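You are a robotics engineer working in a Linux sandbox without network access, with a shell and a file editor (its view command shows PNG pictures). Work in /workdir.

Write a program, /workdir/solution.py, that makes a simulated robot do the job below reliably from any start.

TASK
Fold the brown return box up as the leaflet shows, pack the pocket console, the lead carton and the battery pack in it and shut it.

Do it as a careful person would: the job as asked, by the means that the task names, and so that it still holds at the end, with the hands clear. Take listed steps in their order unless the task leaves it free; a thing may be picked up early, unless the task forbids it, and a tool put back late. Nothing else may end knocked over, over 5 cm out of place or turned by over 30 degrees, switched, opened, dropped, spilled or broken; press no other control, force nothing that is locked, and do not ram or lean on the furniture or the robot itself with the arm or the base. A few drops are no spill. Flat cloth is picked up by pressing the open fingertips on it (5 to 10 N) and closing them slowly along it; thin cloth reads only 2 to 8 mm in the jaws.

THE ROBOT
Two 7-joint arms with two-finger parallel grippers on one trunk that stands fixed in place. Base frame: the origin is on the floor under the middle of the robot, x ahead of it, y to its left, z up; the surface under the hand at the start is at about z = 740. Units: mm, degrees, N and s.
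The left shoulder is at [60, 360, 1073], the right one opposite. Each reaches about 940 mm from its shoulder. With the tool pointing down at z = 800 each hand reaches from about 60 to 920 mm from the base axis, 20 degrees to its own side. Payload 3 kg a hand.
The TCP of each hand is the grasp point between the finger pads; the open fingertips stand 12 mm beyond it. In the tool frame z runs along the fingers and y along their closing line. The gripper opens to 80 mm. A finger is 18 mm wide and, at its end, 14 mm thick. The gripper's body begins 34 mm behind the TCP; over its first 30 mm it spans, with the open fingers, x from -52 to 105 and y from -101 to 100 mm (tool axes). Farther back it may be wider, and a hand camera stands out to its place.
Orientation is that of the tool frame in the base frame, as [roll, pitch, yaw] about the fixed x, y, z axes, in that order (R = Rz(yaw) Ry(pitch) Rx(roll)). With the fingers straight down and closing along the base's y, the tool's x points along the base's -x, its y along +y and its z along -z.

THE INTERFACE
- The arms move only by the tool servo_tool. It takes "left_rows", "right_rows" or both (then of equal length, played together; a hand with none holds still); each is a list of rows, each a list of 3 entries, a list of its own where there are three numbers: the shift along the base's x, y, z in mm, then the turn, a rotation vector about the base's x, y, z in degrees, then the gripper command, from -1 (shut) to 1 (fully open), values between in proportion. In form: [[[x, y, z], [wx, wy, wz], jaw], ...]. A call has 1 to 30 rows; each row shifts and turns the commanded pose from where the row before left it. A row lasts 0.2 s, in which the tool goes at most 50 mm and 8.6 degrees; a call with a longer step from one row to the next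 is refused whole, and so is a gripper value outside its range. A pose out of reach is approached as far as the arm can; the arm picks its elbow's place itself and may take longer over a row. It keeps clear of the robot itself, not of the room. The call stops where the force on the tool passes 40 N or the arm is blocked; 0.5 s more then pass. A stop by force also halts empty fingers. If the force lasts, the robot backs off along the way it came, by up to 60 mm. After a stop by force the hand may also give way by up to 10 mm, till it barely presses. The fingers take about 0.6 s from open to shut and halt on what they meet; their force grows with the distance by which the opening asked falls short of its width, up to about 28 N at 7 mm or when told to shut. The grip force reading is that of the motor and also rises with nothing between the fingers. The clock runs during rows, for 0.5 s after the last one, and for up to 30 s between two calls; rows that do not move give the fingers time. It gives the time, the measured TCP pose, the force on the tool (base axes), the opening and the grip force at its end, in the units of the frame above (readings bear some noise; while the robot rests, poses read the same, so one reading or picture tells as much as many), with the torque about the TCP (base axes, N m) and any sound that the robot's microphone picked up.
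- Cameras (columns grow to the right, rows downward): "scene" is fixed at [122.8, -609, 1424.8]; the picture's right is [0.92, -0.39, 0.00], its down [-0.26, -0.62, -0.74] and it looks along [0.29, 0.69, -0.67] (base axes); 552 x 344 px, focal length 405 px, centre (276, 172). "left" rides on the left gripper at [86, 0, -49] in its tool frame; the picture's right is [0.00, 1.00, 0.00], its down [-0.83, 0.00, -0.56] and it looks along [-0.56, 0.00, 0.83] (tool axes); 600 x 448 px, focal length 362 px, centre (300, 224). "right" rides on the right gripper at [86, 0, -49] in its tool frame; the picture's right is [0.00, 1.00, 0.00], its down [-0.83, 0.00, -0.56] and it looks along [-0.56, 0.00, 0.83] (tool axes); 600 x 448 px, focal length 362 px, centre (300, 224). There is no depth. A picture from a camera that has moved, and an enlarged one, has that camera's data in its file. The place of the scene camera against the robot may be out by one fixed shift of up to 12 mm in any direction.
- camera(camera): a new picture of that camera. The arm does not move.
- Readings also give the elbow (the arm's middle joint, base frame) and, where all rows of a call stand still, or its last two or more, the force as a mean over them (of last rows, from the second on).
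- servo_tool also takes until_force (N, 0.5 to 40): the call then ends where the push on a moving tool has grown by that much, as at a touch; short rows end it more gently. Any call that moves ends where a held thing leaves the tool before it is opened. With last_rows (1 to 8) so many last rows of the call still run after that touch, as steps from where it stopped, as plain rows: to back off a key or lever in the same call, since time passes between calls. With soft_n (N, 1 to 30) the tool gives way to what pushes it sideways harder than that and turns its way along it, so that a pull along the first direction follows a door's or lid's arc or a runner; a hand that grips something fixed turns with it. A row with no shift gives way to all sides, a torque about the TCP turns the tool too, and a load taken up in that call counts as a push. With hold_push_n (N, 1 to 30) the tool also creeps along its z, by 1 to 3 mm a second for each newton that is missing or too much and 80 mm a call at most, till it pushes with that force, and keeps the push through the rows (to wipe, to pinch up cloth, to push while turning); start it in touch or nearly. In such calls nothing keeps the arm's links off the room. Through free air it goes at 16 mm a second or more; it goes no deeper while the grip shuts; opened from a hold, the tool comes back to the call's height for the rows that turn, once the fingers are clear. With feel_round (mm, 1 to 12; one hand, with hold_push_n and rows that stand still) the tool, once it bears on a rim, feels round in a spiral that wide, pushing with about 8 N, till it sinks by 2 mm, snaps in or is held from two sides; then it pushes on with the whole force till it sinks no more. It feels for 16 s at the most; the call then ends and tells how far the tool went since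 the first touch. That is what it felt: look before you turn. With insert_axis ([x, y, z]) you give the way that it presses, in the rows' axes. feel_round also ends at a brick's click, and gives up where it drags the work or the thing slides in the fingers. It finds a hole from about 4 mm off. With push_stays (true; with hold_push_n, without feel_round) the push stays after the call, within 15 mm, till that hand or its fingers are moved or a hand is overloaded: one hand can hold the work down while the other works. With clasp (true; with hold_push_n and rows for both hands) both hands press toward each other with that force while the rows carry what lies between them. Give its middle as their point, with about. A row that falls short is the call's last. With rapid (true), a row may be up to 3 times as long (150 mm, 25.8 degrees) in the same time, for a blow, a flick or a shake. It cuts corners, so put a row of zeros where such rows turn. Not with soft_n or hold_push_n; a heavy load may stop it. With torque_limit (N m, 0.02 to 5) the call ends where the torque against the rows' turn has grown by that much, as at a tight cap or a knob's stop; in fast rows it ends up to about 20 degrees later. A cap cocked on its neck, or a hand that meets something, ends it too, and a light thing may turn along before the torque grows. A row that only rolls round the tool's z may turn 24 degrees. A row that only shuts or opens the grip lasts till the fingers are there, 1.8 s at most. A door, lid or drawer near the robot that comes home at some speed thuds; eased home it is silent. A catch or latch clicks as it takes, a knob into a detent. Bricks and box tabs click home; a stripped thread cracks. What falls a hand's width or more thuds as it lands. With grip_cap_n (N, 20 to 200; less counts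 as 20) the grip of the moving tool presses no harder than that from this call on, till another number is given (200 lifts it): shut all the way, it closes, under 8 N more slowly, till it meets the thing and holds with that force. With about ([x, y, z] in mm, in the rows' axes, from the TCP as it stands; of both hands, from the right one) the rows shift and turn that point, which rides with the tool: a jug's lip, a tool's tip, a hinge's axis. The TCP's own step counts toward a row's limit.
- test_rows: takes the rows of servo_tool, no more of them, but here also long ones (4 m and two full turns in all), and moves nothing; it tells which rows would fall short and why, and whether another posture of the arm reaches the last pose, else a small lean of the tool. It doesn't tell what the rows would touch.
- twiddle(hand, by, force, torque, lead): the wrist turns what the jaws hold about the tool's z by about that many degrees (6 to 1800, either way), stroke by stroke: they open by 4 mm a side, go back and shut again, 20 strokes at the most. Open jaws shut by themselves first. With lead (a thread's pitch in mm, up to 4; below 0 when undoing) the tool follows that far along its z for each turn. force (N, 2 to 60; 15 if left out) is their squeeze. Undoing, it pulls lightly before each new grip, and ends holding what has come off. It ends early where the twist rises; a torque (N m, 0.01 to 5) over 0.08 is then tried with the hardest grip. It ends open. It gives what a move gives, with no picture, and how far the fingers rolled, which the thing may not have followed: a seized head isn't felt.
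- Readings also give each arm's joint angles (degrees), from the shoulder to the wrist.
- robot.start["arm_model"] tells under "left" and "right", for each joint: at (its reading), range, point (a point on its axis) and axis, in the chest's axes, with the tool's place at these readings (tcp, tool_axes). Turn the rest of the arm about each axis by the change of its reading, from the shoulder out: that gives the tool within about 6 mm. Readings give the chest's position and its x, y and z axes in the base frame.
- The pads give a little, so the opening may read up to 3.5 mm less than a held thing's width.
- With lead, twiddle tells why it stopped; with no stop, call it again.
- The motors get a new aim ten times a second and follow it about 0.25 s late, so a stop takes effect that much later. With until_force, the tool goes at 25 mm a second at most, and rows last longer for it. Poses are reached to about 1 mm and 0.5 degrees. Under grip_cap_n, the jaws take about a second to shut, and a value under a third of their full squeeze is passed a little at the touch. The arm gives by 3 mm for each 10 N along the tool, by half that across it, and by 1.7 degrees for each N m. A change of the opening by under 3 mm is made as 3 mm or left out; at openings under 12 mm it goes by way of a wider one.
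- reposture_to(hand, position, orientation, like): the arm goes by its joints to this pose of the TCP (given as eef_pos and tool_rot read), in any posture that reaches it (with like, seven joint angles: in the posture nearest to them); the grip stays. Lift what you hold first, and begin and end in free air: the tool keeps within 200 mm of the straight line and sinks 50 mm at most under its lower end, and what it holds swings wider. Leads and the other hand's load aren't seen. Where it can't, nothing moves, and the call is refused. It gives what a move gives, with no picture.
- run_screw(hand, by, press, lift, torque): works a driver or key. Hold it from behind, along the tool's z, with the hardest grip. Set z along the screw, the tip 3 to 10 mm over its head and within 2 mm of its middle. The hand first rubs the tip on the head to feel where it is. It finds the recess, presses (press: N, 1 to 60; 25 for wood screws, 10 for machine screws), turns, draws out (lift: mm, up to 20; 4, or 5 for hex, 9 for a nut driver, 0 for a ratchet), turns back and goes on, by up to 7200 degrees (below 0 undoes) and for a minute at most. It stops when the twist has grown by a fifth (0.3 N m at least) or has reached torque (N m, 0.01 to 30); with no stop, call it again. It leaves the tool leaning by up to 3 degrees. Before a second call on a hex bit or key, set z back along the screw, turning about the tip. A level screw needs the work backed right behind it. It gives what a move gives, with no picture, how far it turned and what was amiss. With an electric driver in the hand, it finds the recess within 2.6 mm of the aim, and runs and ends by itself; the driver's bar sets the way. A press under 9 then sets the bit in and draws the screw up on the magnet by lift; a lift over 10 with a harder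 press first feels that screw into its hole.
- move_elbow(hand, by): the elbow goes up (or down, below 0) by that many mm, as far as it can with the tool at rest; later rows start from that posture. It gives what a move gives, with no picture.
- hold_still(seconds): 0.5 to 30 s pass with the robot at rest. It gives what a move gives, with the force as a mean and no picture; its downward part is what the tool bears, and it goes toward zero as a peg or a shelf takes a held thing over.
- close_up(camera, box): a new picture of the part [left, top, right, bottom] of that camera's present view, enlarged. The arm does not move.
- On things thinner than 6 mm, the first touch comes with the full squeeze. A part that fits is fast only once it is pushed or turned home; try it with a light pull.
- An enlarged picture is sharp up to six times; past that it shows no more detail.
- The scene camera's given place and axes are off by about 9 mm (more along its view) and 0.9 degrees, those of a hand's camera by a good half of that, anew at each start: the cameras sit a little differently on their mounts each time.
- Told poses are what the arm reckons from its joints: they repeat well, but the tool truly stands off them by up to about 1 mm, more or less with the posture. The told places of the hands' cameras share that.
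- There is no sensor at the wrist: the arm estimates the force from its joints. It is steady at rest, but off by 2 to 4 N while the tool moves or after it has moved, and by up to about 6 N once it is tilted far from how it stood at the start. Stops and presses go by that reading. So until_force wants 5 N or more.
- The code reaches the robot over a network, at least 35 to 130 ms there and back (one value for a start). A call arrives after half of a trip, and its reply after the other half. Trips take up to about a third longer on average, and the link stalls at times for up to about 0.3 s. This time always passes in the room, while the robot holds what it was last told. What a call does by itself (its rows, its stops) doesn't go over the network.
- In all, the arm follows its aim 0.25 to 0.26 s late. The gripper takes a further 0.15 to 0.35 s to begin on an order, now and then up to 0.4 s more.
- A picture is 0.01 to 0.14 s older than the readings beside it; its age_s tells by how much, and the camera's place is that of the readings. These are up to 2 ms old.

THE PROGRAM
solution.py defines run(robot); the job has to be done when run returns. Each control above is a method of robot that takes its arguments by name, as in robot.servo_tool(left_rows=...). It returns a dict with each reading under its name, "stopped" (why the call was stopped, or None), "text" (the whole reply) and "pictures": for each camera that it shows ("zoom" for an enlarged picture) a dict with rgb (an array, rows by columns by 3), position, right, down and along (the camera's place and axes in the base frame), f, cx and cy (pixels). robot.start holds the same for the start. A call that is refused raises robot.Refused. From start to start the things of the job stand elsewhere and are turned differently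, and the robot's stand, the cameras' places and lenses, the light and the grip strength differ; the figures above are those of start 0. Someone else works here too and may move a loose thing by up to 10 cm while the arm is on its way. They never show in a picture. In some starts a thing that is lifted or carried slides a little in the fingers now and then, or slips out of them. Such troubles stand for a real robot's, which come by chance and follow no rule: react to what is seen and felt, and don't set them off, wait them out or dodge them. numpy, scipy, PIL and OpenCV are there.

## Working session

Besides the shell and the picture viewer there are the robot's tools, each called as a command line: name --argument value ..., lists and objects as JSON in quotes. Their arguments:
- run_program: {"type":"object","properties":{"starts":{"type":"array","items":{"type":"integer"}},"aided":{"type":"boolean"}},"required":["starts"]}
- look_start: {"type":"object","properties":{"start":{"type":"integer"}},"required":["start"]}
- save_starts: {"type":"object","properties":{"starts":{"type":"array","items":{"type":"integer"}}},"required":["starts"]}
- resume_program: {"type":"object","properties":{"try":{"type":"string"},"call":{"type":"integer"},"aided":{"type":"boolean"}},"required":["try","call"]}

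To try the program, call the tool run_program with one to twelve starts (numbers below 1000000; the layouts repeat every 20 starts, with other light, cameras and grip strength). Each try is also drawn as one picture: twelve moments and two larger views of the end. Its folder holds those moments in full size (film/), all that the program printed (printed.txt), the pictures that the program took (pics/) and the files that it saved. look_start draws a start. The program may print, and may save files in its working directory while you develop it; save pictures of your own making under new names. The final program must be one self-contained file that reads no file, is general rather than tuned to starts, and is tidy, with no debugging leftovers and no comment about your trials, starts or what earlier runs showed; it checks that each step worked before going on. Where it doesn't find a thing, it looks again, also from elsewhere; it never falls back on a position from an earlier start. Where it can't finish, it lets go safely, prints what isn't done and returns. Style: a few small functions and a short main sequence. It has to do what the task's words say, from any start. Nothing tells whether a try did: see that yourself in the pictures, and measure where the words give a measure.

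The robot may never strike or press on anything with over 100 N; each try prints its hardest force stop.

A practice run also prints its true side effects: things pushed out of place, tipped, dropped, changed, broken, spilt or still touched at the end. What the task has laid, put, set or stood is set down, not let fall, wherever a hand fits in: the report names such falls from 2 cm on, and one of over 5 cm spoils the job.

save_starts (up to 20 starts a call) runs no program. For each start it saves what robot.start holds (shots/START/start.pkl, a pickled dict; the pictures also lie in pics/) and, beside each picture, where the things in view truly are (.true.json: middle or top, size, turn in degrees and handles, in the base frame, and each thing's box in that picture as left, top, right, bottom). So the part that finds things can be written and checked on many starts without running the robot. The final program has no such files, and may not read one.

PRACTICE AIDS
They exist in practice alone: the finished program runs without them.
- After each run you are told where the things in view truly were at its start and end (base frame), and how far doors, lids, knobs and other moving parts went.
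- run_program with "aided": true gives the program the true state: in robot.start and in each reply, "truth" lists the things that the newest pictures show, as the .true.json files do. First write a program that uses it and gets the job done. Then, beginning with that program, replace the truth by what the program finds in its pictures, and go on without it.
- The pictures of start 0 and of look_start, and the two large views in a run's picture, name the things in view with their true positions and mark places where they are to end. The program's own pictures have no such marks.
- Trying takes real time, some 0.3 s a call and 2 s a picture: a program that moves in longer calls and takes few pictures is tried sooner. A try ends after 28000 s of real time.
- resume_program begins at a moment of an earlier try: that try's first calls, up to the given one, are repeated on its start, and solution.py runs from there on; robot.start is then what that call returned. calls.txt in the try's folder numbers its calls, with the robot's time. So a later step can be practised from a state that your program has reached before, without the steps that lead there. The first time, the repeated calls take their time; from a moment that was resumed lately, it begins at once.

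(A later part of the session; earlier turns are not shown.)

run_program --starts '[41,25,26,29,30,31,33,34,35,56,57,58]' --aided true

```text
start 41: the program ran to its end; ended at 928 s after 448 calls; force stops 1, the hardest at 40 N; side effects: none; picture: runs/113_start41/film.png
truly, at the start (base frame, mm): brown return box middle [436.0, 36.0, 741.0], turned 3.0 degrees; pocket console middle [572.0, -422.0, 757.0], turned -9.0 degrees; brown return box inside top [436.0, 38.0, 743.0], turned 3.0 degrees; lead carton middle [590.0, -334.0, 758.0], turned -16.0 degrees; battery pack middle [608.0, -251.0, 756.0], turned -6.0 degrees; order board middle [588.0, -344.0, 744.0], turned -12.0 degrees; brown return box inner wall middle [444.0, -123.0, 741.0], turned to -0.0 degrees (shut 90.0, open 0.0); brown return box right back ear middle [553.0, 144.0, 741.0], turned to 0.0 degrees (shut 90.0, open 0.0); brown return box right side middle [558.0, 43.0, 741.0], turned to 0.0 degrees (shut 90.0, open 0.0); brown return box wall top middle [443.0, -95.0, 741.0], turned to -0.0 degrees (shut 90.0, open 0.0); brown return box right lid wing middle [537.0, 244.0, 741.0], turned to 0.0 degrees (shut 90.0, open 0.0); yellow cloth middle [799.0, -414.0, 766.0], its own corners [[800.0, -432.0, 741.0], [791.0, -308.0, 741.0], [777.0, -493.0, 755.0], [820.0, -527.0, 741.0]], 20% lying open; brown return box back wall middle [431.0, 139.0, 741.0], turned to -0.0 degrees (shut 90.0, open 0.0); brown return box front wall middle [441.0, -66.0, 741.0], turned to -0.0 degrees (shut 90.0, open 0.0); brown return box right front ear middle [563.0, -60.0, 741.0], turned to -0.0 degrees (shut 90.0, open 0.0); red power lead middle [626.0, -624.0, 743.0]
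truly, at the end (base frame, mm): brown return box middle [493.0, 34.0, 741.0], turned 5.0 degrees; brown return box inside top [493.0, 36.0, 743.0], turned 5.0 degrees; brown return box wall top middle [500.0, -39.0, 793.0], turned to 89.3 degrees (shut 90.0, open 0.0); brown return box lid middle [493.0, 41.0, 791.0], turned to 93.9 degrees (shut 90.0, open 0.0); brown return box front wall middle [500.0, -43.0, 767.0], turned to 89.4 degrees (shut 90.0, open 0.0); brown return box inner wall middle [500.0, -36.0, 768.0], turned to 89.9 degrees (shut 90.0, open 0.0); brown return box lid flap middle [499.0, -31.0, 768.0], turned to 85.9 degrees (shut 90.0, open 0.0); brown return box back wall middle [486.0, 111.0, 767.0], turned to 87.6 degrees (shut 90.0, open 0.0); brown return box left lid wing middle [402.0, 30.0, 771.0], turned to 91.5 degrees (shut 90.0, open 0.0); brown return box left side middle [397.0, 25.0, 767.0], turned to 89.5 degrees (shut 90.0, open 0.0); brown return box right side middle [589.0, 43.0, 767.0], turned to 89.5 degrees (shut 90.0, open 0.0); order board middle [588.0, -344.0, 744.0], turned -12.0 degrees; box leaflet middle [869.0, -23.0, 873.0], turned -72.0 degrees; yellow cloth middle [799.0, -414.0, 766.0], its own corners [[800.0, -432.0, 741.0], [791.0, -308.0, 741.0], [777.0, -493.0, 755.0], [820.0, -527.0, 741.0]], 20% lying open
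truly, parts that move: brown return box inner wall turns from 90 (shut) to 0 (open) degrees: -0 at the start, -0 to 110.8 on the way, 89.9 at the end; brown return box right back ear turns from 90 (shut) to 0 (open) degrees: 0 at the start, -54.9 to 144.9 on the way, 89.5 at the end; brown return box right side turns from 90 (shut) to 0 (open) degrees: 0 at the start, 0 to 153.9 on the way, 89.5 at the end; brown return box wall top turns from 90 (shut) to 0 (open) degrees: -0 at the start, -0.1 to 90.6 on the way, 89.3 at the end; brown return box right lid wing turns from 90 (shut) to 0 (open) degrees: 0 at the start, 0 to 156.7 on the way, 89.7 at the end; brown return box back wall turns from 90 (shut) to 0 (open) degrees: -0 at the start, -1.3 to 90.5 on the way, 87.6 at the end; brown return box front wall turns from 90 (shut) to 0 (open) degrees: -0 at the start, -1 to 90.5 on the way, 89.4 at the end; brown return box right front ear turns from 90 (shut) to 0 (open) degrees: -0 at the start, -56 to 144.7 on the way, 89.6 at the end

start 25: the program ran to its end; ended at 414 s after 205 calls; force stops 2, the hardest at 45 N; side effects: none; picture: runs/113_start25/film.png
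truly, at the start (base frame, mm): brown return box middle [469.0, 63.0, 741.0], turned -12.0 degrees; pocket console middle [431.0, -269.0, 757.0], turned -72.0 degrees; brown return box inside top [469.0, 65.0, 743.0], turned -12.0 degrees; lead carton middle [518.0, -245.0, 758.0], turned -79.0 degrees; battery pack middle [600.0, -223.0, 756.0], turned -69.0 degrees; box leaflet middle [797.0, 230.0, 873.0], turned -75.0 degrees; brown return box right lid wing middle [621.0, 238.0, 741.0], turned to 0.0 degrees (shut 90.0, open 0.0); brown return box right back ear middle [610.0, 137.0, 741.0], turned to 0.0 degrees (shut 90.0, open 0.0); order board middle [508.0, -248.0, 744.0], turned -75.0 degrees; yellow cloth middle [749.0, -313.0, 766.0], its own corners [[750.0, -331.0, 741.0], [741.0, -208.0, 741.0], [727.0, -393.0, 755.0], [770.0, -427.0, 741.0]], 20% lying open; brown return box lid middle [511.0, 258.0, 741.0], turned to 0.0 degrees (shut 90.0, open 0.0); red power lead middle [577.0, -524.0, 743.0]; brown return box back wall middle [491.0, 163.0, 741.0], turned to -0.0 degrees (shut 90.0, open 0.0); red power plug middle [690.0, -500.0, 746.0], turned -90.0 degrees; brown return box right side middle [589.0, 38.0, 741.0], turned to 0.0 degrees (shut 90.0, open 0.0); brown return box lid flap middle [530.0, 349.0, 741.0], turned to 0.0 degrees (shut 90.0, open 0.0)
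truly, at the end (base frame, mm): brown return box middle [476.0, 80.0, 742.0], turned -8.0 degrees; brown return box inside top [476.0, 82.0, 743.0], turned -8.0 degrees; battery pack middle [600.0, -223.0, 756.0], turned -69.0 degrees; brown return box inner wall middle [463.0, -15.0, 804.0], turned to 30.7 degrees (shut 90.0, open 0.0); brown return box left front ear middle [398.0, 14.0, 768.0], turned to 84.3 degrees (shut 90.0, open 0.0); brown return box wall top middle [461.0, -31.0, 781.0], turned to 53.6 degrees (shut 90.0, open 0.0); brown return box front wall middle [463.0, -14.0, 760.0], turned to 45.1 degrees (shut 90.0, open 0.0); brown return box left side middle [379.0, 93.0, 767.0], turned to 87.5 degrees (shut 90.0, open 0.0); brown return box right front ear middle [532.0, -3.0, 767.0], turned to 87.1 degrees (shut 90.0, open 0.0); brown return box left back ear middle [417.0, 173.0, 768.0], turned to 67.7 degrees (shut 90.0, open 0.0); brown return box right side middle [571.0, 67.0, 767.0], turned to 90.3 degrees (shut 90.0, open 0.0); brown return box back wall middle [490.0, 181.0, 742.0], turned to 0.0 degrees (shut 90.0, open 0.0); brown return box right back ear middle [557.0, 154.0, 767.0], turned to 67.9 degrees (shut 90.0, open 0.0); order board middle [508.0, -248.0, 744.0], turned -75.0 degrees; brown return box lid middle [503.0, 277.0, 741.0], turned to -0.0 degrees (shut 90.0, open 0.0); brown return box left lid wing middle [393.0, 296.0, 742.0], turned to 0.0 degrees (shut 90.0, open 0.0)
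truly, parts that move: brown return box right lid wing turns from 90 (shut) to 0 (open) degrees: 0 at the start, 0 to 0.4 on the way, 0.4 at the end; brown return box right back ear turns from 90 (shut) to 0 (open) degrees: 0 at the start, -54.4 to 145.7 on the way, 67.9 at the end; brown return box lid turns from 90 (shut) to 0 (open) degrees: 0 at the start, -0.2 to 1.2 on the way, -0 at the end; brown return box back wall turns from 90 (shut) to 0 (open) degrees: -0 at the start, -1.5 to 0.2 on the way, 0 at the end; brown return box right side turns from 90 (shut) to 0 (open) degrees: 0 at the start, 0 to 153.5 on the way, 90.3 at the end; brown return box lid flap turns from 90 (shut) to 0 (open) degrees: 0 at the start, 0 to 0.4 on the way, 0.4 at the end; brown return box left back ear turns from 90 (shut) to 0 (open) degrees: 0 at the start, -27.6 to 145 on the way, 67.7 at the end; brown return box left lid wing turns from 90 (shut) to 0 (open) degrees: 0 at the start, 0 to 0 on the way, 0 at the end

start 26: the program ran to its end; ended at 1217 s after 604 calls; force stops 2, the hardest at 40 N; side effects: none; picture: runs/113_start26/film.png
truly, at the start (base frame, mm): brown return box middle [492.0, 3.0, 741.0], turned 4.0 degrees; pocket console middle [436.0, -417.0, 757.0], turned 14.0 degrees; brown return box inside top [492.0, 5.0, 743.0], turned 4.0 degrees; lead carton middle [418.0, -329.0, 758.0], turned 7.0 degrees; battery pack middle [401.0, -245.0, 756.0], turned 17.0 degrees; brown return box back wall middle [485.0, 105.0, 741.0], turned to -0.0 degrees (shut 90.0, open 0.0); brown return box left side middle [370.0, -6.0, 741.0], turned to 0.0 degrees (shut 90.0, open 0.0); brown return box left back ear middle [363.0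, 96.0, 741.0], turned to 0.0 degrees (shut 90.0, open 0.0); brown return box right side middle [614.0, 12.0, 741.0], turned to 0.0 degrees (shut 90.0, open 0.0); brown return box front wall middle [499.0, -99.0, 741.0], turned to -0.0 degrees (shut 90.0, open 0.0); brown return box right back ear middle [606.0, 113.0, 741.0], turned to 0.0 degrees (shut 90.0, open 0.0); brown return box lid middle [477.0, 202.0, 741.0], turned to 0.0 degrees (shut 90.0, open 0.0); brown return box wall top middle [501.0, -128.0, 741.0], turned to -0.0 degrees (shut 90.0, open 0.0); brown return box left front ear middle [378.0, -108.0, 741.0], turned to -0.0 degrees (shut 90.0, open 0.0); brown return box right front ear middle [621.0, -90.0, 741.0], turned to -0.0 degrees (shut 90.0, open 0.0); brown return box left lid wing middle [366.0, 197.0, 741.0], turned to 0.0 degrees (shut 90.0, open 0.0)
truly, at the end (base frame, mm): brown return box middle [527.0, 195.0, 741.0], turned 17.0 degrees; pocket console middle [493.0, 184.0, 752.0], turned 107.0 degrees; brown return box inside top [527.0, 197.0, 743.0], turned 17.0 degrees; lead carton middle [554.0, 239.0, 753.0], turned 17.0 degrees; battery pack middle [573.0, 180.0, 751.0], turned 106.0 degrees; brown return box wall top middle [549.0, 125.0, 792.0], turned to 93.5 degrees (shut 90.0, open 0.0); brown return box lid flap middle [463.0, 406.0, 893.0], turned to 34.5 degrees (shut 90.0, open 0.0); brown return box front wall middle [550.0, 122.0, 767.0], turned to 89.5 degrees (shut 90.0, open 0.0); brown return box left lid wing middle [394.0, 319.0, 835.0], turned to 91.5 degrees (shut 90.0, open 0.0); brown return box inner wall middle [548.0, 129.0, 767.0], turned to 85.7 degrees (shut 90.0, open 0.0); brown return box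 right lid wing middle [569.0, 372.0, 835.0], turned to 90.0 degrees (shut 90.0, open 0.0); brown return box lid middle [478.0, 357.0, 819.0], turned to 17.6 degrees (shut 90.0, open 0.0); brown return box left back ear middle [440.0, 248.0, 767.0], turned to 84.3 degrees (shut 90.0, open 0.0); brown return box right back ear middle [570.0, 288.0, 767.0], turned to 84.3 degrees (shut 90.0, open 0.0); brown return box left side middle [435.0, 167.0, 767.0], turned to 89.6 degrees (shut 90.0, open 0.0); brown return box right side middle [620.0, 223.0, 767.0], turned to 89.6 degrees (shut 90.0, open 0.0)
truly, parts that move: brown return box back wall turns from 90 (shut) to 0 (open) degrees: -0 at the start, -1.2 to 32.3 on the way, 29.8 at the end; brown return box left side turns from 90 (shut) to 0 (open) degrees: 0 at the start, 0 to 147.5 on the way, 89.6 at the end; brown return box left back ear turns from 90 (shut) to 0 (open) degrees: 0 at the start, -27.4 to 145.4 on the way, 84.3 at the end; brown return box right side turns from 90 (shut) to 0 (open) degrees: 0 at the start, 0 to 154.3 on the way, 89.6 at the end; brown return box front wall turns from 90 (shut) to 0 (open) degrees: -0 at the start, -0.6 to 90.5 on the way, 89.5 at the end; brown return box right back ear turns from 90 (shut) to 0 (open) degrees: 0 at the start, -55 to 145.3 on the way, 84.3 at the end; brown return box lid turns from 90 (shut) to 0 (open) degrees: 0 at the start, -0.2 to 44.9 on the way, 17.6 at the end; brown return box wall top turns from 90 (shut) to 0 (open) degrees: -0 at the start, -0.2 to 94.5 on the way, 93.5 at the end

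start 29: the program ran to its end; ended at 959 s after 454 calls; force stops 0; side effects: none; picture: runs/113_start29/film.png
truly, at the start (base frame, mm): brown return box middle [435.0, 158.0, 741.0], turned 14.0 degrees; pocket console middle [562.0, -93.0, 757.0], turned 165.0 degrees; brown return box inside top [435.0, 160.0, 743.0], turned 14.0 degrees; lead carton middle [534.0, -179.0, 758.0], turned 158.0 degrees; battery pack middle [508.0, -260.0, 756.0], turned 168.0 degrees; brown return box right back ear middle [529.0, 287.0, 741.0], turned to 0.0 degrees (shut 90.0, open 0.0); brown return box right side middle [554.0, 188.0, 741.0], turned to -0.0 degrees (shut 90.0, open 0.0); brown return box back wall middle [410.0, 258.0, 741.0], turned to -0.0 degrees (shut 90.0, open 0.0); brown return box right lid wing middle [494.0, 382.0, 741.0], turned to 0.0 degrees (shut 90.0, open 0.0); order board middle [537.0, -170.0, 744.0], turned 162.0 degrees; brown return box lid middle [387.0, 352.0, 741.0], turned to -0.0 degrees (shut 90.0, open 0.0); brown return box right front ear middle [579.0, 89.0, 741.0], turned to -0.0 degrees (shut 90.0, open 0.0); brown return box front wall middle [461.0, 59.0, 741.0], turned to -0.0 degrees (shut 90.0, open 0.0); brown return box left back ear middle [292.0, 227.0, 741.0], turned to 0.0 degrees (shut 90.0, open 0.0); brown return box wall top middle [468.0, 31.0, 741.0], turned to -0.0 degrees (shut 90.0, open 0.0); brown return box left side middle [317.0, 128.0, 741.0], turned to -0.0 degrees (shut 90.0, open 0.0)
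truly, at the end (base frame, mm): brown return box middle [490.0, 130.0, 741.0], turned 5.0 degrees; brown return box wall top middle [497.0, 57.0, 793.0], turned to 89.5 degrees (shut 90.0, open 0.0); brown return box lid middle [489.0, 137.0, 791.0], turned to 93.4 degrees (shut 90.0, open 0.0); brown return box front wall middle [497.0, 53.0, 767.0], turned to 89.4 degrees (shut 90.0, open 0.0); order board middle [537.0, -170.0, 744.0], turned 162.0 degrees; brown return box inner wall middle [496.0, 61.0, 767.0], turned to 89.7 degrees (shut 90.0, open 0.0); brown return box lid flap middle [496.0, 65.0, 769.0], turned to 86.3 degrees (shut 90.0, open 0.0); brown return box back wall middle [483.0, 207.0, 767.0], turned to 87.6 degrees (shut 90.0, open 0.0); brown return box left lid wing middle [398.0, 126.0, 772.0], turned to 90.7 degrees (shut 90.0, open 0.0); brown return box right lid wing middle [581.0, 143.0, 772.0], turned to 89.7 degrees (shut 90.0, open 0.0); brown return box left side middle [394.0, 121.0, 767.0], turned to 89.4 degrees (shut 90.0, open 0.0); brown return box right side middle [586.0, 139.0, 767.0], turned to 89.4 degrees (shut 90.0, open 0.0); yellow cloth middle [799.0, -263.0, 766.0], its own corners [[800.0, -281.0, 741.0], [791.0, -158.0, 741.0], [777.0, -343.0, 755.0], [820.0, -377.0, 741.0]], 20% lying open; box leaflet middle [866.0, 178.0, 873.0], turned -86.0 degrees
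truly, parts that move: brown return box right back ear turns from 90 (shut) to 0 (open) degrees: 0 at the start, -55.1 to 144.2 on the way, 89.5 at the end; brown return box right side turns from 90 (shut) to 0 (open) degrees: -0 at the start, -0 to 154.4 on the way, 89.4 at the end; brown return box back wall turns from 90 (shut) to 0 (open) degrees: -0 at the start, -3 to 90.5 on the way, 87.6 at the end; brown return box right lid wing turns from 90 (shut) to 0 (open) degrees: 0 at the start, 0 to 160.1 on the way, 89.7 at the end; brown return box lid turns from 90 (shut) to 0 (open) degrees: -0 at the start, -0.1 to 93.4 on the way, 93.4 at the end; brown return box right front ear turns from 90 (shut) to 0 (open) degrees: -0 at the start, -57.7 to 144.4 on the way, 89.6 at the end; brown return box front wall turns from 90 (shut) to 0 (open) degrees: -0 at the start, -0.9 to 90.5 on the way, 89.4 at the end; brown return box left back ear turns from 90 (shut) to 0 (open) degrees: 0 at the start, -26.5 to 145.2 on the way, 89.5 at the end

start 30: the program ran to its end; ended at 914 s after 458 calls; force stops 0; side effects: none; picture: runs/113_start30/film.png
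truly, at the start (base frame, mm): brown return box middle [516.0, 75.0, 741.0], turned -23.0 degrees; pocket console middle [592.0, -257.0, 757.0], turned 128.0 degrees; brown return box inside top [517.0, 77.0, 743.0], turned -23.0 degrees; lead carton middle [518.0, -309.0, 758.0], turned 121.0 degrees; battery pack middle [448.0, -357.0, 756.0], turned 131.0 degrees; brown return box left front ear middle [364.0, 28.0, 741.0], turned to -0.0 degrees (shut 90.0, open 0.0); order board middle [526.0, -303.0, 744.0], turned 125.0 degrees; brown return box left side middle [404.0, 123.0, 741.0], turned to 0.0 degrees (shut 90.0, open 0.0); brown return box front wall middle [476.0, -19.0, 741.0], turned to -0.0 degrees (shut 90.0, open 0.0); brown return box wall top middle [465.0, -46.0, 741.0], turned to -0.0 degrees (shut 90.0, open 0.0); brown return box inner wall middle [454.0, -72.0, 741.0], turned to -0.0 degrees (shut 90.0, open 0.0); brown return box left back ear middle [443.0, 216.0, 741.0], turned to 0.0 degrees (shut 90.0, open 0.0); brown return box back wall middle [556.0, 169.0, 741.0], turned to -0.0 degrees (shut 90.0, open 0.0); brown return box right front ear middle [589.0, -67.0, 741.0], turned to -0.0 degrees (shut 90.0, open 0.0); brown return box right side middle [629.0, 27.0, 741.0], turned to 0.0 degrees (shut 90.0, open 0.0); red power lead middle [627.0, -624.0, 743.0]
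truly, at the end (base frame, mm): brown return box middle [524.0, 76.0, 741.0], turned 4.0 degrees; brown return box inside top [523.0, 77.0, 743.0], turned 4.0 degrees; brown return box wall top middle [529.0, 2.0, 792.0], turned to 91.2 degrees (shut 90.0, open 0.0); brown return box lid middle [523.0, 83.0, 791.0], turned to 93.8 degrees (shut 90.0, open 0.0); brown return box front wall middle [529.0, -1.0, 767.0], turned to 89.4 degrees (shut 90.0, open 0.0); brown return box inner wall middle [529.0, 6.0, 767.0], turned to 88.0 degrees (shut 90.0, open 0.0); brown return box lid flap middle [529.0, 11.0, 768.0], turned to 85.9 degrees (shut 90.0, open 0.0); brown return box back wall middle [518.0, 153.0, 767.0], turned to 87.6 degrees (shut 90.0, open 0.0); brown return box left lid wing middle [432.0, 73.0, 771.0], turned to 91.2 degrees (shut 90.0, open 0.0); brown return box right lid wing middle [615.0, 87.0, 771.0], turned to 90.0 degrees (shut 90.0, open 0.0); brown return box left side middle [427.0, 68.0, 767.0], turned to 89.5 degrees (shut 90.0, open 0.0); order board middle [526.0, -303.0, 744.0], turned 125.0 degrees; brown return box right side middle [620.0, 83.0, 767.0], turned to 89.5 degrees (shut 90.0, open 0.0); box leaflet middle [887.0, 43.0, 873.0], turned -91.0 degrees
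truly, parts that move: brown return box left front ear turns from 90 (shut) to 0 (open) degrees: -0 at the start, -27.8 to 145 on the way, 89.6 at the end; brown return box left side turns from 90 (shut) to 0 (open) degrees: 0 at the start, 0 to 148 on the way, 89.5 at the end; brown return box front wall turns from 90 (shut) to 0 (open) degrees: -0 at the start, -1 to 90.6 on the way, 89.4 at the end; brown return box wall top turns from 90 (shut) to 0 (open) degrees: -0 at the start, -0.2 to 93.4 on the way, 91.2 at the end; brown return box inner wall turns from 90 (shut) to 0 (open) degrees: -0 at the start, -0 to 109.7 on the way, 88 at the end; brown return box left back ear turns from 90 (shut) to 0 (open) degrees: 0 at the start, -27.8 to 145.4 on the way, 89.4 at the end; brown return box back wall turns from 90 (shut) to 0 (open) degrees: -0 at the start, -2.2 to 90.5 on the way, 87.6 at the end; brown return box right front ear turns from 90 (shut) to 0 (open) degrees: -0 at the start, -56.6 to 144.7 on the way, 89.6 at the end

start 31: the program ran to its end; ended at 935 s after 456 calls; force stops 0; side effects: none; picture: runs/113_start31/film.png
truly, at the start (base frame, mm): brown return box middle [543.0, 212.0, 741.0], turned 24.0 degrees; pocket console middle [570.0, -139.0, 757.0], turned -114.0 degrees; brown return box inside top [542.0, 213.0, 743.0], turned 24.0 degrees; lead carton middle [650.0, -180.0, 758.0], turned -121.0 degrees; battery pack middle [726.0, -218.0, 756.0], turned -111.0 degrees; order board middle [641.0, -175.0, 744.0], turned -117.0 degrees; brown return box back wall middle [502.0, 305.0, 741.0], turned to -0.0 degrees (shut 90.0, open 0.0); brown return box right back ear middle [614.0, 354.0, 741.0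], turned to 0.0 degrees (shut 90.0, open 0.0); brown return box right side middle [655.0, 261.0, 741.0], turned to -0.0 degrees (shut 90.0, open 0.0); brown return box left back ear middle [390.0, 256.0, 741.0], turned to 0.0 degrees (shut 90.0, open 0.0); brown return box left side middle [431.0, 163.0, 741.0], turned to 0.0 degrees (shut 90.0, open 0.0); brown return box lid middle [463.0, 394.0, 741.0], turned to -0.0 degrees (shut 90.0, open 0.0); brown return box front wall middle [584.0, 118.0, 741.0], turned to -0.0 degrees (shut 90.0, open 0.0); brown return box inner wall middle [607.0, 66.0, 741.0], turned to -0.0 degrees (shut 90.0, open 0.0); brown return box right lid wing middle [564.0, 442.0, 741.0], turned to 0.0 degrees (shut 90.0, open 0.0); brown return box wall top middle [596.0, 92.0, 741.0], turned to -0.0 degrees (shut 90.0, open 0.0)
truly, at the end (base frame, mm): brown return box middle [525.0, 101.0, 741.0], turned 5.0 degrees; brown return box wall top middle [532.0, 27.0, 792.0], turned to 94.8 degrees (shut 90.0, open 0.0); brown return box lid middle [525.0, 108.0, 791.0], turned to 93.6 degrees (shut 90.0, open 0.0); brown return box front wall middle [532.0, 24.0, 767.0], turned to 89.5 degrees (shut 90.0, open 0.0); brown return box inner wall middle [532.0, 31.0, 767.0], turned to 84.4 degrees (shut 90.0, open 0.0); brown return box lid flap middle [531.0, 36.0, 768.0], turned to 86.1 degrees (shut 90.0, open 0.0); order board middle [641.0, -175.0, 744.0], turned -117.0 degrees; brown return box back wall middle [518.0, 178.0, 767.0], turned to 87.6 degrees (shut 90.0, open 0.0); brown return box left lid wing middle [434.0, 96.0, 771.0], turned to 90.9 degrees (shut 90.0, open 0.0); brown return box right lid wing middle [616.0,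 113.0, 771.0], turned to 90.1 degrees (shut 90.0, open 0.0); brown return box left side middle [429.0, 92.0, 767.0], turned to 89.8 degrees (shut 90.0, open 0.0); brown return box right side middle [621.0, 109.0, 767.0], turned to 89.8 degrees (shut 90.0, open 0.0)
truly, parts that move: brown return box back wall turns from 90 (shut) to 0 (open) degrees: -0 at the start, -1.7 to 90.5 on the way, 87.6 at the end; brown return box right back ear turns from 90 (shut) to 0 (open) degrees: 0 at the start, -55.5 to 145 on the way, 89.5 at the end; brown return box right side turns from 90 (shut) to 0 (open) degrees: -0 at the start, -0 to 154 on the way, 89.8 at the end; brown return box left back ear turns from 90 (shut) to 0 (open) degrees: 0 at the start, -26.6 to 145.4 on the way, 89.5 at the end; brown return box left side turns from 90 (shut) to 0 (open) degrees: 0 at the start, 0 to 147.3 on the way, 89.8 at the end; brown return box lid turns from 90 (shut) to 0 (open) degrees: -0 at the start, -0 to 93.6 on the way, 93.6 at the end; brown return box front wall turns from 90 (shut) to 0 (open) degrees: -0 at the start, -0.5 to 90.5 on the way, 89.5 at the end; brown return box inner wall turns from 90 (shut) to 0 (open) degrees: -0 at the start, -0.1 to 111 on the way, 84.4 at the end

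start 33: the program ran to its end; ended at 951 s after 461 calls; force stops 0; side effects: none; picture: runs/113_start33/film.png
truly, at the start (base frame, mm): brown return box middle [461.0, 250.0, 741.0], turned 5.0 degrees; pocket console middle [452.0, -111.0, 757.0], turned -144.0 degrees; brown return box inside top [460.0, 252.0, 743.0], turned 5.0 degrees; lead carton middle [501.0, -187.0, 758.0], turned -151.0 degrees; battery pack middle [547.0, -258.0, 756.0], turned -141.0 degrees; brown return box back wall middle [452.0, 352.0, 741.0], turned to -0.0 degrees (shut 90.0, open 0.0); yellow cloth middle [749.0, -263.0, 766.0], its own corners [[750.0, -281.0, 741.0], [741.0, -158.0, 741.0], [727.0, -343.0, 755.0], [770.0, -377.0, 741.0]], 20% lying open; brown return box right side middle [582.0, 260.0, 741.0], turned to 0.0 degrees (shut 90.0, open 0.0); brown return box front wall middle [469.0, 148.0, 741.0], turned to -0.0 degrees (shut 90.0, open 0.0); order board middle [496.0, -179.0, 744.0], turned -147.0 degrees; brown return box left side middle [339.0, 240.0, 741.0], turned to 0.0 degrees (shut 90.0, open 0.0); brown return box right back ear middle [574.0, 362.0, 741.0], turned to 0.0 degrees (shut 90.0, open 0.0); brown return box wall top middle [472.0, 119.0, 741.0], turned to -0.0 degrees (shut 90.0, open 0.0); brown return box right front ear middle [591.0, 158.0, 741.0], turned to -0.0 degrees (shut 90.0, open 0.0); brown return box left back ear middle [330.0, 341.0, 741.0], turned to 0.0 degrees (shut 90.0, open 0.0); brown return box inner wall middle [474.0, 91.0, 741.0], turned to -0.0 degrees (shut 90.0, open 0.0)
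truly, at the end (base frame, mm): brown return box middle [444.0, 168.0, 741.0], turned 5.0 degrees; brown return box inside top [444.0, 169.0, 743.0], turned 5.0 degrees; brown return box wall top middle [450.0, 94.0, 792.0], turned to 94.8 degrees (shut 90.0, open 0.0); brown return box lid middle [443.0, 175.0, 790.0], turned to 94.3 degrees (shut 90.0, open 0.0); brown return box front wall middle [450.0, 91.0, 767.0], turned to 89.5 degrees (shut 90.0, open 0.0); brown return box inner wall middle [450.0, 98.0, 767.0], turned to 84.4 degrees (shut 90.0, open 0.0); brown return box lid flap middle [449.0, 103.0, 766.0], turned to 85.4 degrees (shut 90.0, open 0.0); brown return box back wall middle [437.0, 245.0, 767.0], turned to 87.6 degrees (shut 90.0, open 0.0); order board middle [496.0, -179.0, 744.0], turned -147.0 degrees; brown return box left lid wing middle [352.0, 165.0, 770.0], turned to 90.8 degrees (shut 90.0, open 0.0); brown return box right lid wing middle [535.0, 180.0, 770.0], turned to 90.4 degrees (shut 90.0, open 0.0); brown return box left side middle [347.0, 160.0, 767.0], turned to 89.8 degrees (shut 90.0, open 0.0); brown return box right side middle [540.0, 176.0, 767.0], turned to 89.8 degrees (shut 90.0, open 0.0); yellow cloth middle [749.0, -263.0, 766.0], its own corners [[750.0, -281.0, 741.0], [741.0, -158.0, 741.0], [727.0, -343.0, 755.0], [770.0, -377.0, 741.0]], 20% lying open; box leaflet middle [842.0, 175.0, 873.0], turned -80.0 degrees
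truly, parts that move: brown return box back wall turns from 90 (shut) to 0 (open) degrees: -0 at the start, -1.8 to 90.5 on the way, 87.6 at the end; brown return box right side turns from 90 (shut) to 0 (open) degrees: 0 at the start, 0 to 154.1 on the way, 89.8 at the end; brown return box front wall turns from 90 (shut) to 0 (open) degrees: -0 at the start, -0.7 to 90.6 on the way, 89.5 at the end; brown return box left side turns from 90 (shut) to 0 (open) degrees: 0 at the start, 0 to 147.1 on the way, 89.8 at the end; brown return box right back ear turns from 90 (shut) to 0 (open) degrees: 0 at the start, -55.1 to 145 on the way, 89.5 at the end; brown return box wall top turns from 90 (shut) to 0 (open) degrees: -0 at the start, -0.1 to 94.8 on the way, 94.8 at the end; brown return box right front ear turns from 90 (shut) to 0 (open) degrees: -0 at the start, -56.5 to 144.4 on the way, 89.6 at the end; brown return box left back ear turns from 90 (shut) to 0 (open) degrees: 0 at the start, -26 to 145.5 on the way, 89.5 at the end

start 34: the program ran to its end; ended at 1082 s after 547 calls; force stops 1, the hardest at 40 N; side effects: none; picture: runs/113_start34/film.png
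truly, at the start (base frame, mm): brown return box middle [445.0, 69.0, 741.0], turned 27.0 degrees; pocket console middle [549.0, -270.0, 757.0], turned -177.0 degrees; brown return box inside top [444.0, 71.0, 743.0], turned 27.0 degrees; lead carton middle [549.0, -360.0, 758.0], turned 176.0 degrees; battery pack middle [549.0, -445.0, 756.0], turned -174.0 degrees; order board middle [549.0, -350.0, 744.0], turned -180.0 degrees; brown return box right side middle [554.0, 124.0, 741.0], turned to 0.0 degrees (shut 90.0, open 0.0); brown return box front wall middle [491.0, -22.0, 741.0], turned to -0.0 degrees (shut 90.0, open 0.0); brown return box back wall middle [399.0, 161.0, 741.0], turned to -0.0 degrees (shut 90.0, open 0.0); brown return box wall top middle [504.0, -48.0, 741.0], turned to -0.0 degrees (shut 90.0, open 0.0); brown return box right front ear middle [600.0, 32.0, 741.0], turned to -0.0 degrees (shut 90.0, open 0.0); yellow cloth middle [749.0, -413.0, 766.0], its own corners [[750.0, -431.0, 741.0], [741.0, -308.0, 741.0], [727.0, -493.0, 755.0], [770.0, -527.0, 741.0]], 20% lying open; brown return box right back ear middle [508.0, 215.0, 741.0], turned to 0.0 degrees (shut 90.0, open 0.0); box leaflet middle [731.0, 131.0, 873.0], turned -87.0 degrees; brown return box inner wall middle [517.0, -73.0, 741.0], turned to -0.0 degrees (shut 90.0, open 0.0); brown return box left side middle [336.0, 14.0, 741.0], turned to 0.0 degrees (shut 90.0, open 0.0)
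truly, at the end (base frame, mm): brown return box middle [436.0, -20.0, 741.0], turned 5.0 degrees; brown return box wall top middle [443.0, -93.0, 792.0], turned to 91.6 degrees (shut 90.0, open 0.0); brown return box lid middle [435.0, -13.0, 791.0], turned to 93.5 degrees (shut 90.0, open 0.0); brown return box front wall middle [443.0, -97.0, 767.0], turned to 89.4 degrees (shut 90.0, open 0.0); brown return box inner wall middle [442.0, -90.0, 767.0], turned to 87.6 degrees (shut 90.0, open 0.0); brown return box lid flap middle [442.0, -85.0, 769.0], turned to 86.2 degrees (shut 90.0, open 0.0); brown return box back wall middle [428.0, 57.0, 767.0], turned to 87.6 degrees (shut 90.0, open 0.0); brown return box left lid wing middle [344.0, -24.0, 772.0], turned to 90.8 degrees (shut 90.0, open 0.0); brown return box right lid wing middle [527.0, -7.0, 772.0], turned to 89.9 degrees (shut 90.0, open 0.0); brown return box left side middle [339.0, -29.0, 767.0], turned to 89.4 degrees (shut 90.0, open 0.0); order board middle [549.0, -349.0, 744.0], turned -180.0 degrees; brown return box right side middle [532.0, -11.0, 767.0], turned to 89.4 degrees (shut 90.0, open 0.0); box leaflet middle [731.0, 131.0, 873.0], turned -87.0 degrees; yellow cloth middle [749.0, -413.0, 766.0], its own corners [[750.0, -431.0, 741.0], [741.0, -308.0, 741.0], [727.0, -493.0, 755.0], [770.0, -527.0, 741.0]], 20% lying open
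truly, parts that move: brown return box right side turns from 90 (shut) to 0 (open) degrees: 0 at the start, 0 to 154.1 on the way, 89.4 at the end; brown return box front wall turns from 90 (shut) to 0 (open) degrees: -0 at the start, -0.5 to 90.5 on the way, 89.4 at the end; brown return box back wall turns from 90 (shut) to 0 (open) degrees: -0 at the start, -1 to 90.5 on the way, 87.6 at the end; brown return box wall top turns from 90 (shut) to 0 (open) degrees: -0 at the start, -0.2 to 92.7 on the way, 91.6 at the end; brown return box right front ear turns from 90 (shut) to 0 (open) degrees: -0 at the start, -56.5 to 144.6 on the way, 89.6 at the end; brown return box right back ear turns from 90 (shut) to 0 (open) degrees: 0 at the start, -55.2 to 145.2 on the way, 89.4 at the end; brown return box inner wall turns from 90 (shut) to 0 (open) degrees: -0 at the start, -0 to 110.2 on the way, 87.6 at the end; brown return box left side turns from 90 (shut) to 0 (open) degrees: 0 at the start, 0 to 148.7 on the way, 89.4 at the end

start 35: the program ran to its end; ended at 925 s after 459 calls; force stops 0; side effects: none; picture: runs/113_start35/film.png
truly, at the start (base frame, mm): brown return box middle [538.0, 144.0, 741.0], turned -20.0 degrees; pocket console middle [462.0, -156.0, 757.0], turned -109.0 degrees; brown return box inside top [539.0, 145.0, 743.0], turned -20.0 degrees; lead carton middle [545.0, -189.0, 758.0], turned -116.0 degrees; battery pack middle [624.0, -221.0, 756.0], turned -106.0 degrees; order board middle [536.0, -186.0, 744.0], turned -112.0 degrees; brown return box back wall middle [573.0, 240.0, 741.0], turned to -0.0 degrees (shut 90.0, open 0.0); yellow cloth middle [799.0, -313.0, 766.0], its own corners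 [[800.0, -331.0, 741.0], [791.0, -208.0, 741.0], [777.0, -393.0, 755.0], [820.0, -427.0, 741.0]], 20% lying open; brown return box right back ear middle [688.0, 197.0, 741.0], turned to 0.0 degrees (shut 90.0, open 0.0); brown return box lid middle [607.0, 331.0, 741.0], turned to 0.0 degrees (shut 90.0, open 0.0); red power lead middle [627.0, -524.0, 743.0]; box leaflet middle [845.0, 230.0, 873.0], turned -90.0 degrees; brown return box right side middle [653.0, 102.0, 741.0], turned to 0.0 degrees (shut 90.0, open 0.0); brown return box left back ear middle [459.0, 281.0, 741.0], turned to 0.0 degrees (shut 90.0, open 0.0); brown return box right lid wing middle [713.0, 295.0, 741.0], turned to 0.0 degrees (shut 90.0, open 0.0); red power plug middle [740.0, -500.0, 746.0], turned -90.0 degrees
truly, at the end (base frame, mm): brown return box inside top [501.0, 128.0, 743.0], turned 5.0 degrees; brown return box wall top middle [508.0, 53.0, 792.0], turned to 92.9 degrees (shut 90.0, open 0.0); brown return box lid middle [501.0, 133.0, 790.0], turned to 94.4 degrees (shut 90.0, open 0.0); brown return box front wall middle [508.0, 49.0, 767.0], turned to 89.5 degrees (shut 90.0, open 0.0); order board middle [536.0, -186.0, 744.0], turned -112.0 degrees; brown return box inner wall middle [508.0, 56.0, 767.0], turned to 86.3 degrees (shut 90.0, open 0.0); brown return box lid flap middle [507.0, 61.0, 766.0], turned to 85.3 degrees (shut 90.0, open 0.0); brown return box back wall middle [495.0, 203.0, 767.0], turned to 87.7 degrees (shut 90.0, open 0.0); brown return box left lid wing middle [410.0, 122.0, 770.0], turned to 91.5 degrees (shut 90.0, open 0.0); brown return box right lid wing middle [593.0, 139.0, 770.0], turned to 89.8 degrees (shut 90.0, open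 0.0); brown return box left side middle [405.0, 117.0, 767.0], turned to 89.6 degrees (shut 90.0, open 0.0); brown return box right side middle [598.0, 134.0, 767.0], turned to 89.6 degrees (shut 90.0, open 0.0); box leaflet middle [845.0, 230.0, 873.0], turned -90.0 degrees; yellow cloth middle [799.0, -313.0, 766.0], its own corners [[800.0, -331.0, 741.0], [791.0, -208.0, 741.0], [777.0, -393.0, 755.0], [820.0, -427.0, 741.0]], 20% lying open
truly, parts that move: brown return box back wall turns from 90 (shut) to 0 (open) degrees: -0 at the start, -2.3 to 90.5 on the way, 87.7 at the end; brown return box right back ear turns from 90 (shut) to 0 (open) degrees: 0 at the start, -55.5 to 145.1 on the way, 89.5 at the end; brown return box lid turns from 90 (shut) to 0 (open) degrees: 0 at the start, -0.1 to 94.4 on the way, 94.4 at the end; brown return box right side turns from 90 (shut) to 0 (open) degrees: 0 at the start, 0 to 154.3 on the way, 89.6 at the end; brown return box left back ear turns from 90 (shut) to 0 (open) degrees: 0 at the start, -24.9 to 145.5 on the way, 89.5 at the end; brown return box right lid wing turns from 90 (shut) to 0 (open) degrees: 0 at the start, 0 to 158.9 on the way, 89.8 at the end; brown return box left side turns from 90 (shut) to 0 (open) degrees: 0 at the start, 0 to 146.8 on the way, 89.6 at the end; brown return box left front ear turns from 90 (shut) to 0 (open) degrees: -0 at the start, -24.6 to 144.9 on the way, 89.6 at the end

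start 56: the program ran to its end; ended at 960 s after 481 calls; force stops 0; side effects: none; picture: runs/113_start56/film.png
truly, at the start (base frame, mm): brown return box middle [474.0, 181.0, 741.0], turned 23.0 degrees; pocket console middle [527.0, -152.0, 757.0], turned -179.0 degrees; brown return box inside top [474.0, 182.0, 743.0], turned 23.0 degrees; lead carton middle [525.0, -242.0, 758.0], turned 174.0 degrees; battery pack middle [522.0, -327.0, 756.0], turned -176.0 degrees; brown return box right front ear middle [627.0, 135.0, 741.0], turned to -0.0 degrees (shut 90.0, open 0.0); brown return box front wall middle [515.0, 87.0, 741.0], turned to -0.0 degrees (shut 90.0, open 0.0); brown return box right side middle [586.0, 229.0, 741.0], turned to 0.0 degrees (shut 90.0, open 0.0); brown return box wall top middle [527.0, 60.0, 741.0], turned to -0.0 degrees (shut 90.0, open 0.0); brown return box inner wall middle [538.0, 34.0, 741.0], turned to -0.0 degrees (shut 90.0, open 0.0); order board middle [525.0, -232.0, 744.0], turned 178.0 degrees; box leaflet middle [805.0, 169.0, 873.0], turned -75.0 degrees; brown return box right back ear middle [546.0, 323.0, 741.0], turned to 0.0 degrees (shut 90.0, open 0.0); brown return box back wall middle [434.0, 274.0, 741.0], turned to -0.0 degrees (shut 90.0, open 0.0); brown return box left front ear middle [403.0, 38.0, 741.0], turned to -0.0 degrees (shut 90.0, open 0.0); brown return box left side middle [362.0, 132.0, 741.0], turned to 0.0 degrees (shut 90.0, open 0.0)
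truly, at the end (base frame, mm): brown return box middle [465.0, 112.0, 741.0], turned 5.0 degrees; brown return box wall top middle [472.0, 39.0, 793.0], turned to 90.0 degrees (shut 90.0, open 0.0); brown return box lid middle [465.0, 119.0, 791.0], turned to 93.4 degrees (shut 90.0, open 0.0); brown return box front wall middle [473.0, 36.0, 767.0], turned to 89.4 degrees (shut 90.0, open 0.0); brown return box inner wall middle [472.0, 43.0, 767.0], turned to 89.2 degrees (shut 90.0, open 0.0); brown return box lid flap middle [472.0, 47.0, 769.0], turned to 86.4 degrees (shut 90.0, open 0.0); brown return box back wall middle [458.0, 189.0, 767.0], turned to 87.6 degrees (shut 90.0, open 0.0); order board middle [525.0, -232.0, 744.0], turned 178.0 degrees; brown return box left lid wing middle [374.0, 108.0, 772.0], turned to 90.8 degrees (shut 90.0, open 0.0); brown return box right lid wing middle [557.0, 125.0, 772.0], turned to 90.1 degrees (shut 90.0, open 0.0); brown return box left side middle [369.0, 103.0, 767.0], turned to 89.4 degrees (shut 90.0, open 0.0); brown return box right side middle [562.0, 121.0, 767.0], turned to 89.4 degrees (shut 90.0, open 0.0); box leaflet middle [805.0, 169.0, 873.0], turned -75.0 degrees; yellow cloth middle [749.0, -314.0, 766.0], its own corners [[750.0, -332.0, 741.0], [741.0, -208.0, 741.0], [727.0, -393.0, 755.0], [770.0, -427.0, 741.0]], 20% lying open
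truly, parts that move: brown return box right front ear turns from 90 (shut) to 0 (open) degrees: -0 at the start, -57.2 to 144.8 on the way, 89.6 at the end; brown return box front wall turns from 90 (shut) to 0 (open) degrees: -0 at the start, -0.8 to 90.5 on the way, 89.4 at the end; brown return box right side turns from 90 (shut) to 0 (open) degrees: 0 at the start, 0 to 154.2 on the way, 89.4 at the end; brown return box wall top turns from 90 (shut) to 0 (open) degrees: -0 at the start, -0.1 to 93.8 on the way, 90 at the end; brown return box inner wall turns from 90 (shut) to 0 (open) degrees: -0 at the start, -0 to 110.4 on the way, 89.2 at the end; brown return box right back ear turns from 90 (shut) to 0 (open) degrees: 0 at the start, -55.2 to 145.4 on the way, 89.5 at the end; brown return box back wall turns from 90 (shut) to 0 (open) degrees: -0 at the start, -2.9 to 90.5 on the way, 87.6 at the end; brown return box left front ear turns from 90 (shut) to 0 (open) degrees: -0 at the start, -25.8 to 145 on the way, 89.6 at the end

start 57: the program ran to its end; ended at 926 s after 450 calls; force stops 0; side effects: none; picture: runs/113_start57/film.png
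truly, at the start (base frame, mm): brown return box middle [473.0, 99.0, 741.0], turned 9.0 degrees; pocket console middle [501.0, -320.0, 757.0], turned 56.0 degrees; brown return box inside top [473.0, 100.0, 743.0], turned 9.0 degrees; lead carton middle [430.0, -266.0, 758.0], turned 49.0 degrees; battery pack middle [362.0, -215.0, 756.0], turned 59.0 degrees; box leaflet middle [750.0, 180.0, 873.0], turned -73.0 degrees; brown return box right side middle [594.0, 117.0, 741.0], turned to 0.0 degrees (shut 90.0, open 0.0); brown return box right front ear middle [609.0, 16.0, 741.0], turned to -0.0 degrees (shut 90.0, open 0.0); order board middle [438.0, -272.0, 744.0], turned 53.0 degrees; brown return box right back ear middle [578.0, 218.0, 741.0], turned to 0.0 degrees (shut 90.0, open 0.0); yellow cloth middle [749.0, -363.0, 766.0], its own corners [[750.0, -381.0, 741.0], [741.0, -258.0, 741.0], [727.0, -443.0, 755.0], [770.0, -477.0, 741.0]], 20% lying open; red power lead middle [577.0, -574.0, 743.0]; brown return box front wall middle [488.0, -2.0, 741.0], turned to -0.0 degrees (shut 90.0, open 0.0); brown return box back wall middle [457.0, 200.0, 741.0], turned to -0.0 degrees (shut 90.0, open 0.0); brown return box right lid wing middle [553.0, 316.0, 741.0], turned to 0.0 degrees (shut 90.0, open 0.0); red power plug middle [690.0, -550.0, 746.0], turned -90.0 degrees
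truly, at the end (base frame, mm): brown return box middle [436.0, 38.0, 741.0], turned 6.0 degrees; brown return box wall top middle [443.0, -35.0, 792.0], turned to 91.8 degrees (shut 90.0, open 0.0); brown return box lid middle [435.0, 45.0, 791.0], turned to 93.6 degrees (shut 90.0, open 0.0); brown return box front wall middle [443.0, -39.0, 767.0], turned to 89.4 degrees (shut 90.0, open 0.0); order board middle [438.0, -272.0, 744.0], turned 53.0 degrees; brown return box inner wall middle [442.0, -32.0, 767.0], turned to 87.4 degrees (shut 90.0, open 0.0); brown return box lid flap middle [442.0, -27.0, 768.0], turned to 86.2 degrees (shut 90.0, open 0.0); brown return box back wall middle [428.0, 115.0, 767.0], turned to 87.6 degrees (shut 90.0, open 0.0); brown return box left lid wing middle [344.0, 33.0, 771.0], turned to 91.8 degrees (shut 90.0, open 0.0); brown return box right lid wing middle [527.0, 51.0, 771.0], turned to 90.2 degrees (shut 90.0, open 0.0); brown return box left side middle [339.0, 28.0, 767.0], turned to 89.5 degrees (shut 90.0, open 0.0); brown return box right side middle [532.0, 47.0, 767.0], turned to 89.4 degrees (shut 90.0, open 0.0); box leaflet middle [750.0, 180.0, 873.0], turned -73.0 degrees; yellow cloth middle [749.0, -363.0, 766.0], its own corners [[750.0, -381.0, 741.0], [741.0, -258.0, 741.0], [727.0, -443.0, 755.0], [770.0, -477.0, 741.0]], 20% lying open
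truly, parts that move: brown return box right side turns from 90 (shut) to 0 (open) degrees: 0 at the start, 0 to 154.6 on the way, 89.4 at the end; brown return box right front ear turns from 90 (shut) to 0 (open) degrees: -0 at the start, -58.5 to 144.6 on the way, 89.6 at the end; brown return box right back ear turns from 90 (shut) to 0 (open) degrees: 0 at the start, -55.8 to 145.4 on the way, 89.5 at the end; brown return box front wall turns from 90 (shut) to 0 (open) degrees: -0 at the start, -1 to 90.5 on the way, 89.4 at the end; brown return box back wall turns from 90 (shut) to 0 (open) degrees: -0 at the start, -1.9 to 90.5 on the way, 87.6 at the end; brown return box right lid wing turns from 90 (shut) to 0 (open) degrees: 0 at the start, 0 to 159.8 on the way, 90.2 at the end; brown return box lid turns from 90 (shut) to 0 (open) degrees: 0 at the start, 0 to 93.6 on the way, 93.6 at the end; brown return box left back ear turns from 90 (shut) to 0 (open) degrees: 0 at the start, -27.8 to 145.3 on the way, 89.4 at the end

start 58: the program ran to its end; ended at 940 s after 451 calls; force stops 0; side effects: none; picture: runs/113_start58/film.png
truly, at the start (base frame, mm): brown return box middle [536.0, 205.0, 741.0], turned 4.0 degrees; pocket console middle [670.0, -246.0, 757.0], turned 60.0 degrees; brown return box inside top [536.0, 207.0, 743.0], turned 4.0 degrees; lead carton middle [594.0, -197.0, 758.0], turned 53.0 degrees; battery pack middle [523.0, -150.0, 756.0], turned 63.0 degrees; order board middle [603.0, -202.0, 744.0], turned 57.0 degrees; brown return box right back ear middle [650.0, 315.0, 741.0], turned to 0.0 degrees (shut 90.0, open 0.0); brown return box right side middle [658.0, 214.0, 741.0], turned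 to 0.0 degrees (shut 90.0, open 0.0); brown return box back wall middle [529.0, 307.0, 741.0], turned to -0.0 degrees (shut 90.0, open 0.0); brown return box right lid wing middle [632.0, 415.0, 741.0], turned to 0.0 degrees (shut 90.0, open 0.0); brown return box lid middle [521.0, 404.0, 741.0], turned to 0.0 degrees (shut 90.0, open 0.0); brown return box right front ear middle [665.0, 112.0, 741.0], turned to -0.0 degrees (shut 90.0, open 0.0); brown return box front wall middle [543.0, 103.0, 741.0], turned to -0.0 degrees (shut 90.0, open 0.0); brown return box inner wall middle [548.0, 46.0, 741.0], turned to -0.0 degrees (shut 90.0, open 0.0); brown return box wall top middle [546.0, 74.0, 741.0], turned to -0.0 degrees (shut 90.0, open 0.0); brown return box left back ear middle [407.0, 298.0, 741.0], turned to 0.0 degrees (shut 90.0, open 0.0)
truly, at the end (base frame, mm): brown return box wall top middle [538.0, 20.0, 793.0], turned to 89.3 degrees (shut 90.0, open 0.0); brown return box lid middle [531.0, 101.0, 792.0], turned to 92.8 degrees (shut 90.0, open 0.0); brown return box front wall middle [539.0, 17.0, 767.0], turned to 89.4 degrees (shut 90.0, open 0.0); brown return box inner wall middle [538.0, 24.0, 768.0], turned to 89.9 degrees (shut 90.0, open 0.0); brown return box lid flap middle [538.0, 29.0, 770.0], turned to 86.8 degrees (shut 90.0, open 0.0); order board middle [603.0, -202.0, 744.0], turned 57.0 degrees; brown return box back wall middle [525.0, 171.0, 767.0], turned to 87.5 degrees (shut 90.0, open 0.0); brown return box left lid wing middle [440.0, 90.0, 772.0], turned to 91.4 degrees (shut 90.0, open 0.0); brown return box right lid wing middle [623.0, 105.0, 772.0], turned to 90.0 degrees (shut 90.0, open 0.0); brown return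 box left side middle [436.0, 85.0, 767.0], turned to 89.3 degrees (shut 90.0, open 0.0); brown return box right side middle [628.0, 102.0, 767.0], turned to 89.3 degrees (shut 90.0, open 0.0); yellow cloth middle [899.0, -264.0, 766.0], its own corners [[900.0, -282.0, 741.0], [891.0, -158.0, 741.0], [877.0, -343.0, 755.0], [920.0, -377.0, 741.0]], 20% lying open
truly, parts that move: brown return box right back ear turns from 90 (shut) to 0 (open) degrees: 0 at the start, -54.9 to 144.9 on the way, 89.5 at the end; brown return box right side turns from 90 (shut) to 0 (open) degrees: 0 at the start, 0 to 154 on the way, 89.3 at the end; brown return box back wall turns from 90 (shut) to 0 (open) degrees: -0 at the start, -2.3 to 90.5 on the way, 87.5 at the end; brown return box right lid wing turns from 90 (shut) to 0 (open) degrees: 0 at the start, 0 to 158.9 on the way, 90 at the end; brown return box lid turns from 90 (shut) to 0 (open) degrees: 0 at the start, 0 to 92.8 on the way, 92.8 at the end; brown return box right front ear turns from 90 (shut) to 0 (open) degrees: -0 at the start, -56.2 to 144.2 on the way, 89.6 at the end; brown return box front wall turns from 90 (shut) to 0 (open) degrees: -0 at the start, -0.2 to 90.6 on the way, 89.4 at the end; brown return box inner wall turns from 90 (shut) to 0 (open) degrees: -0 at the start, -0 to 109.4 on the way, 89.9 at the end
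```

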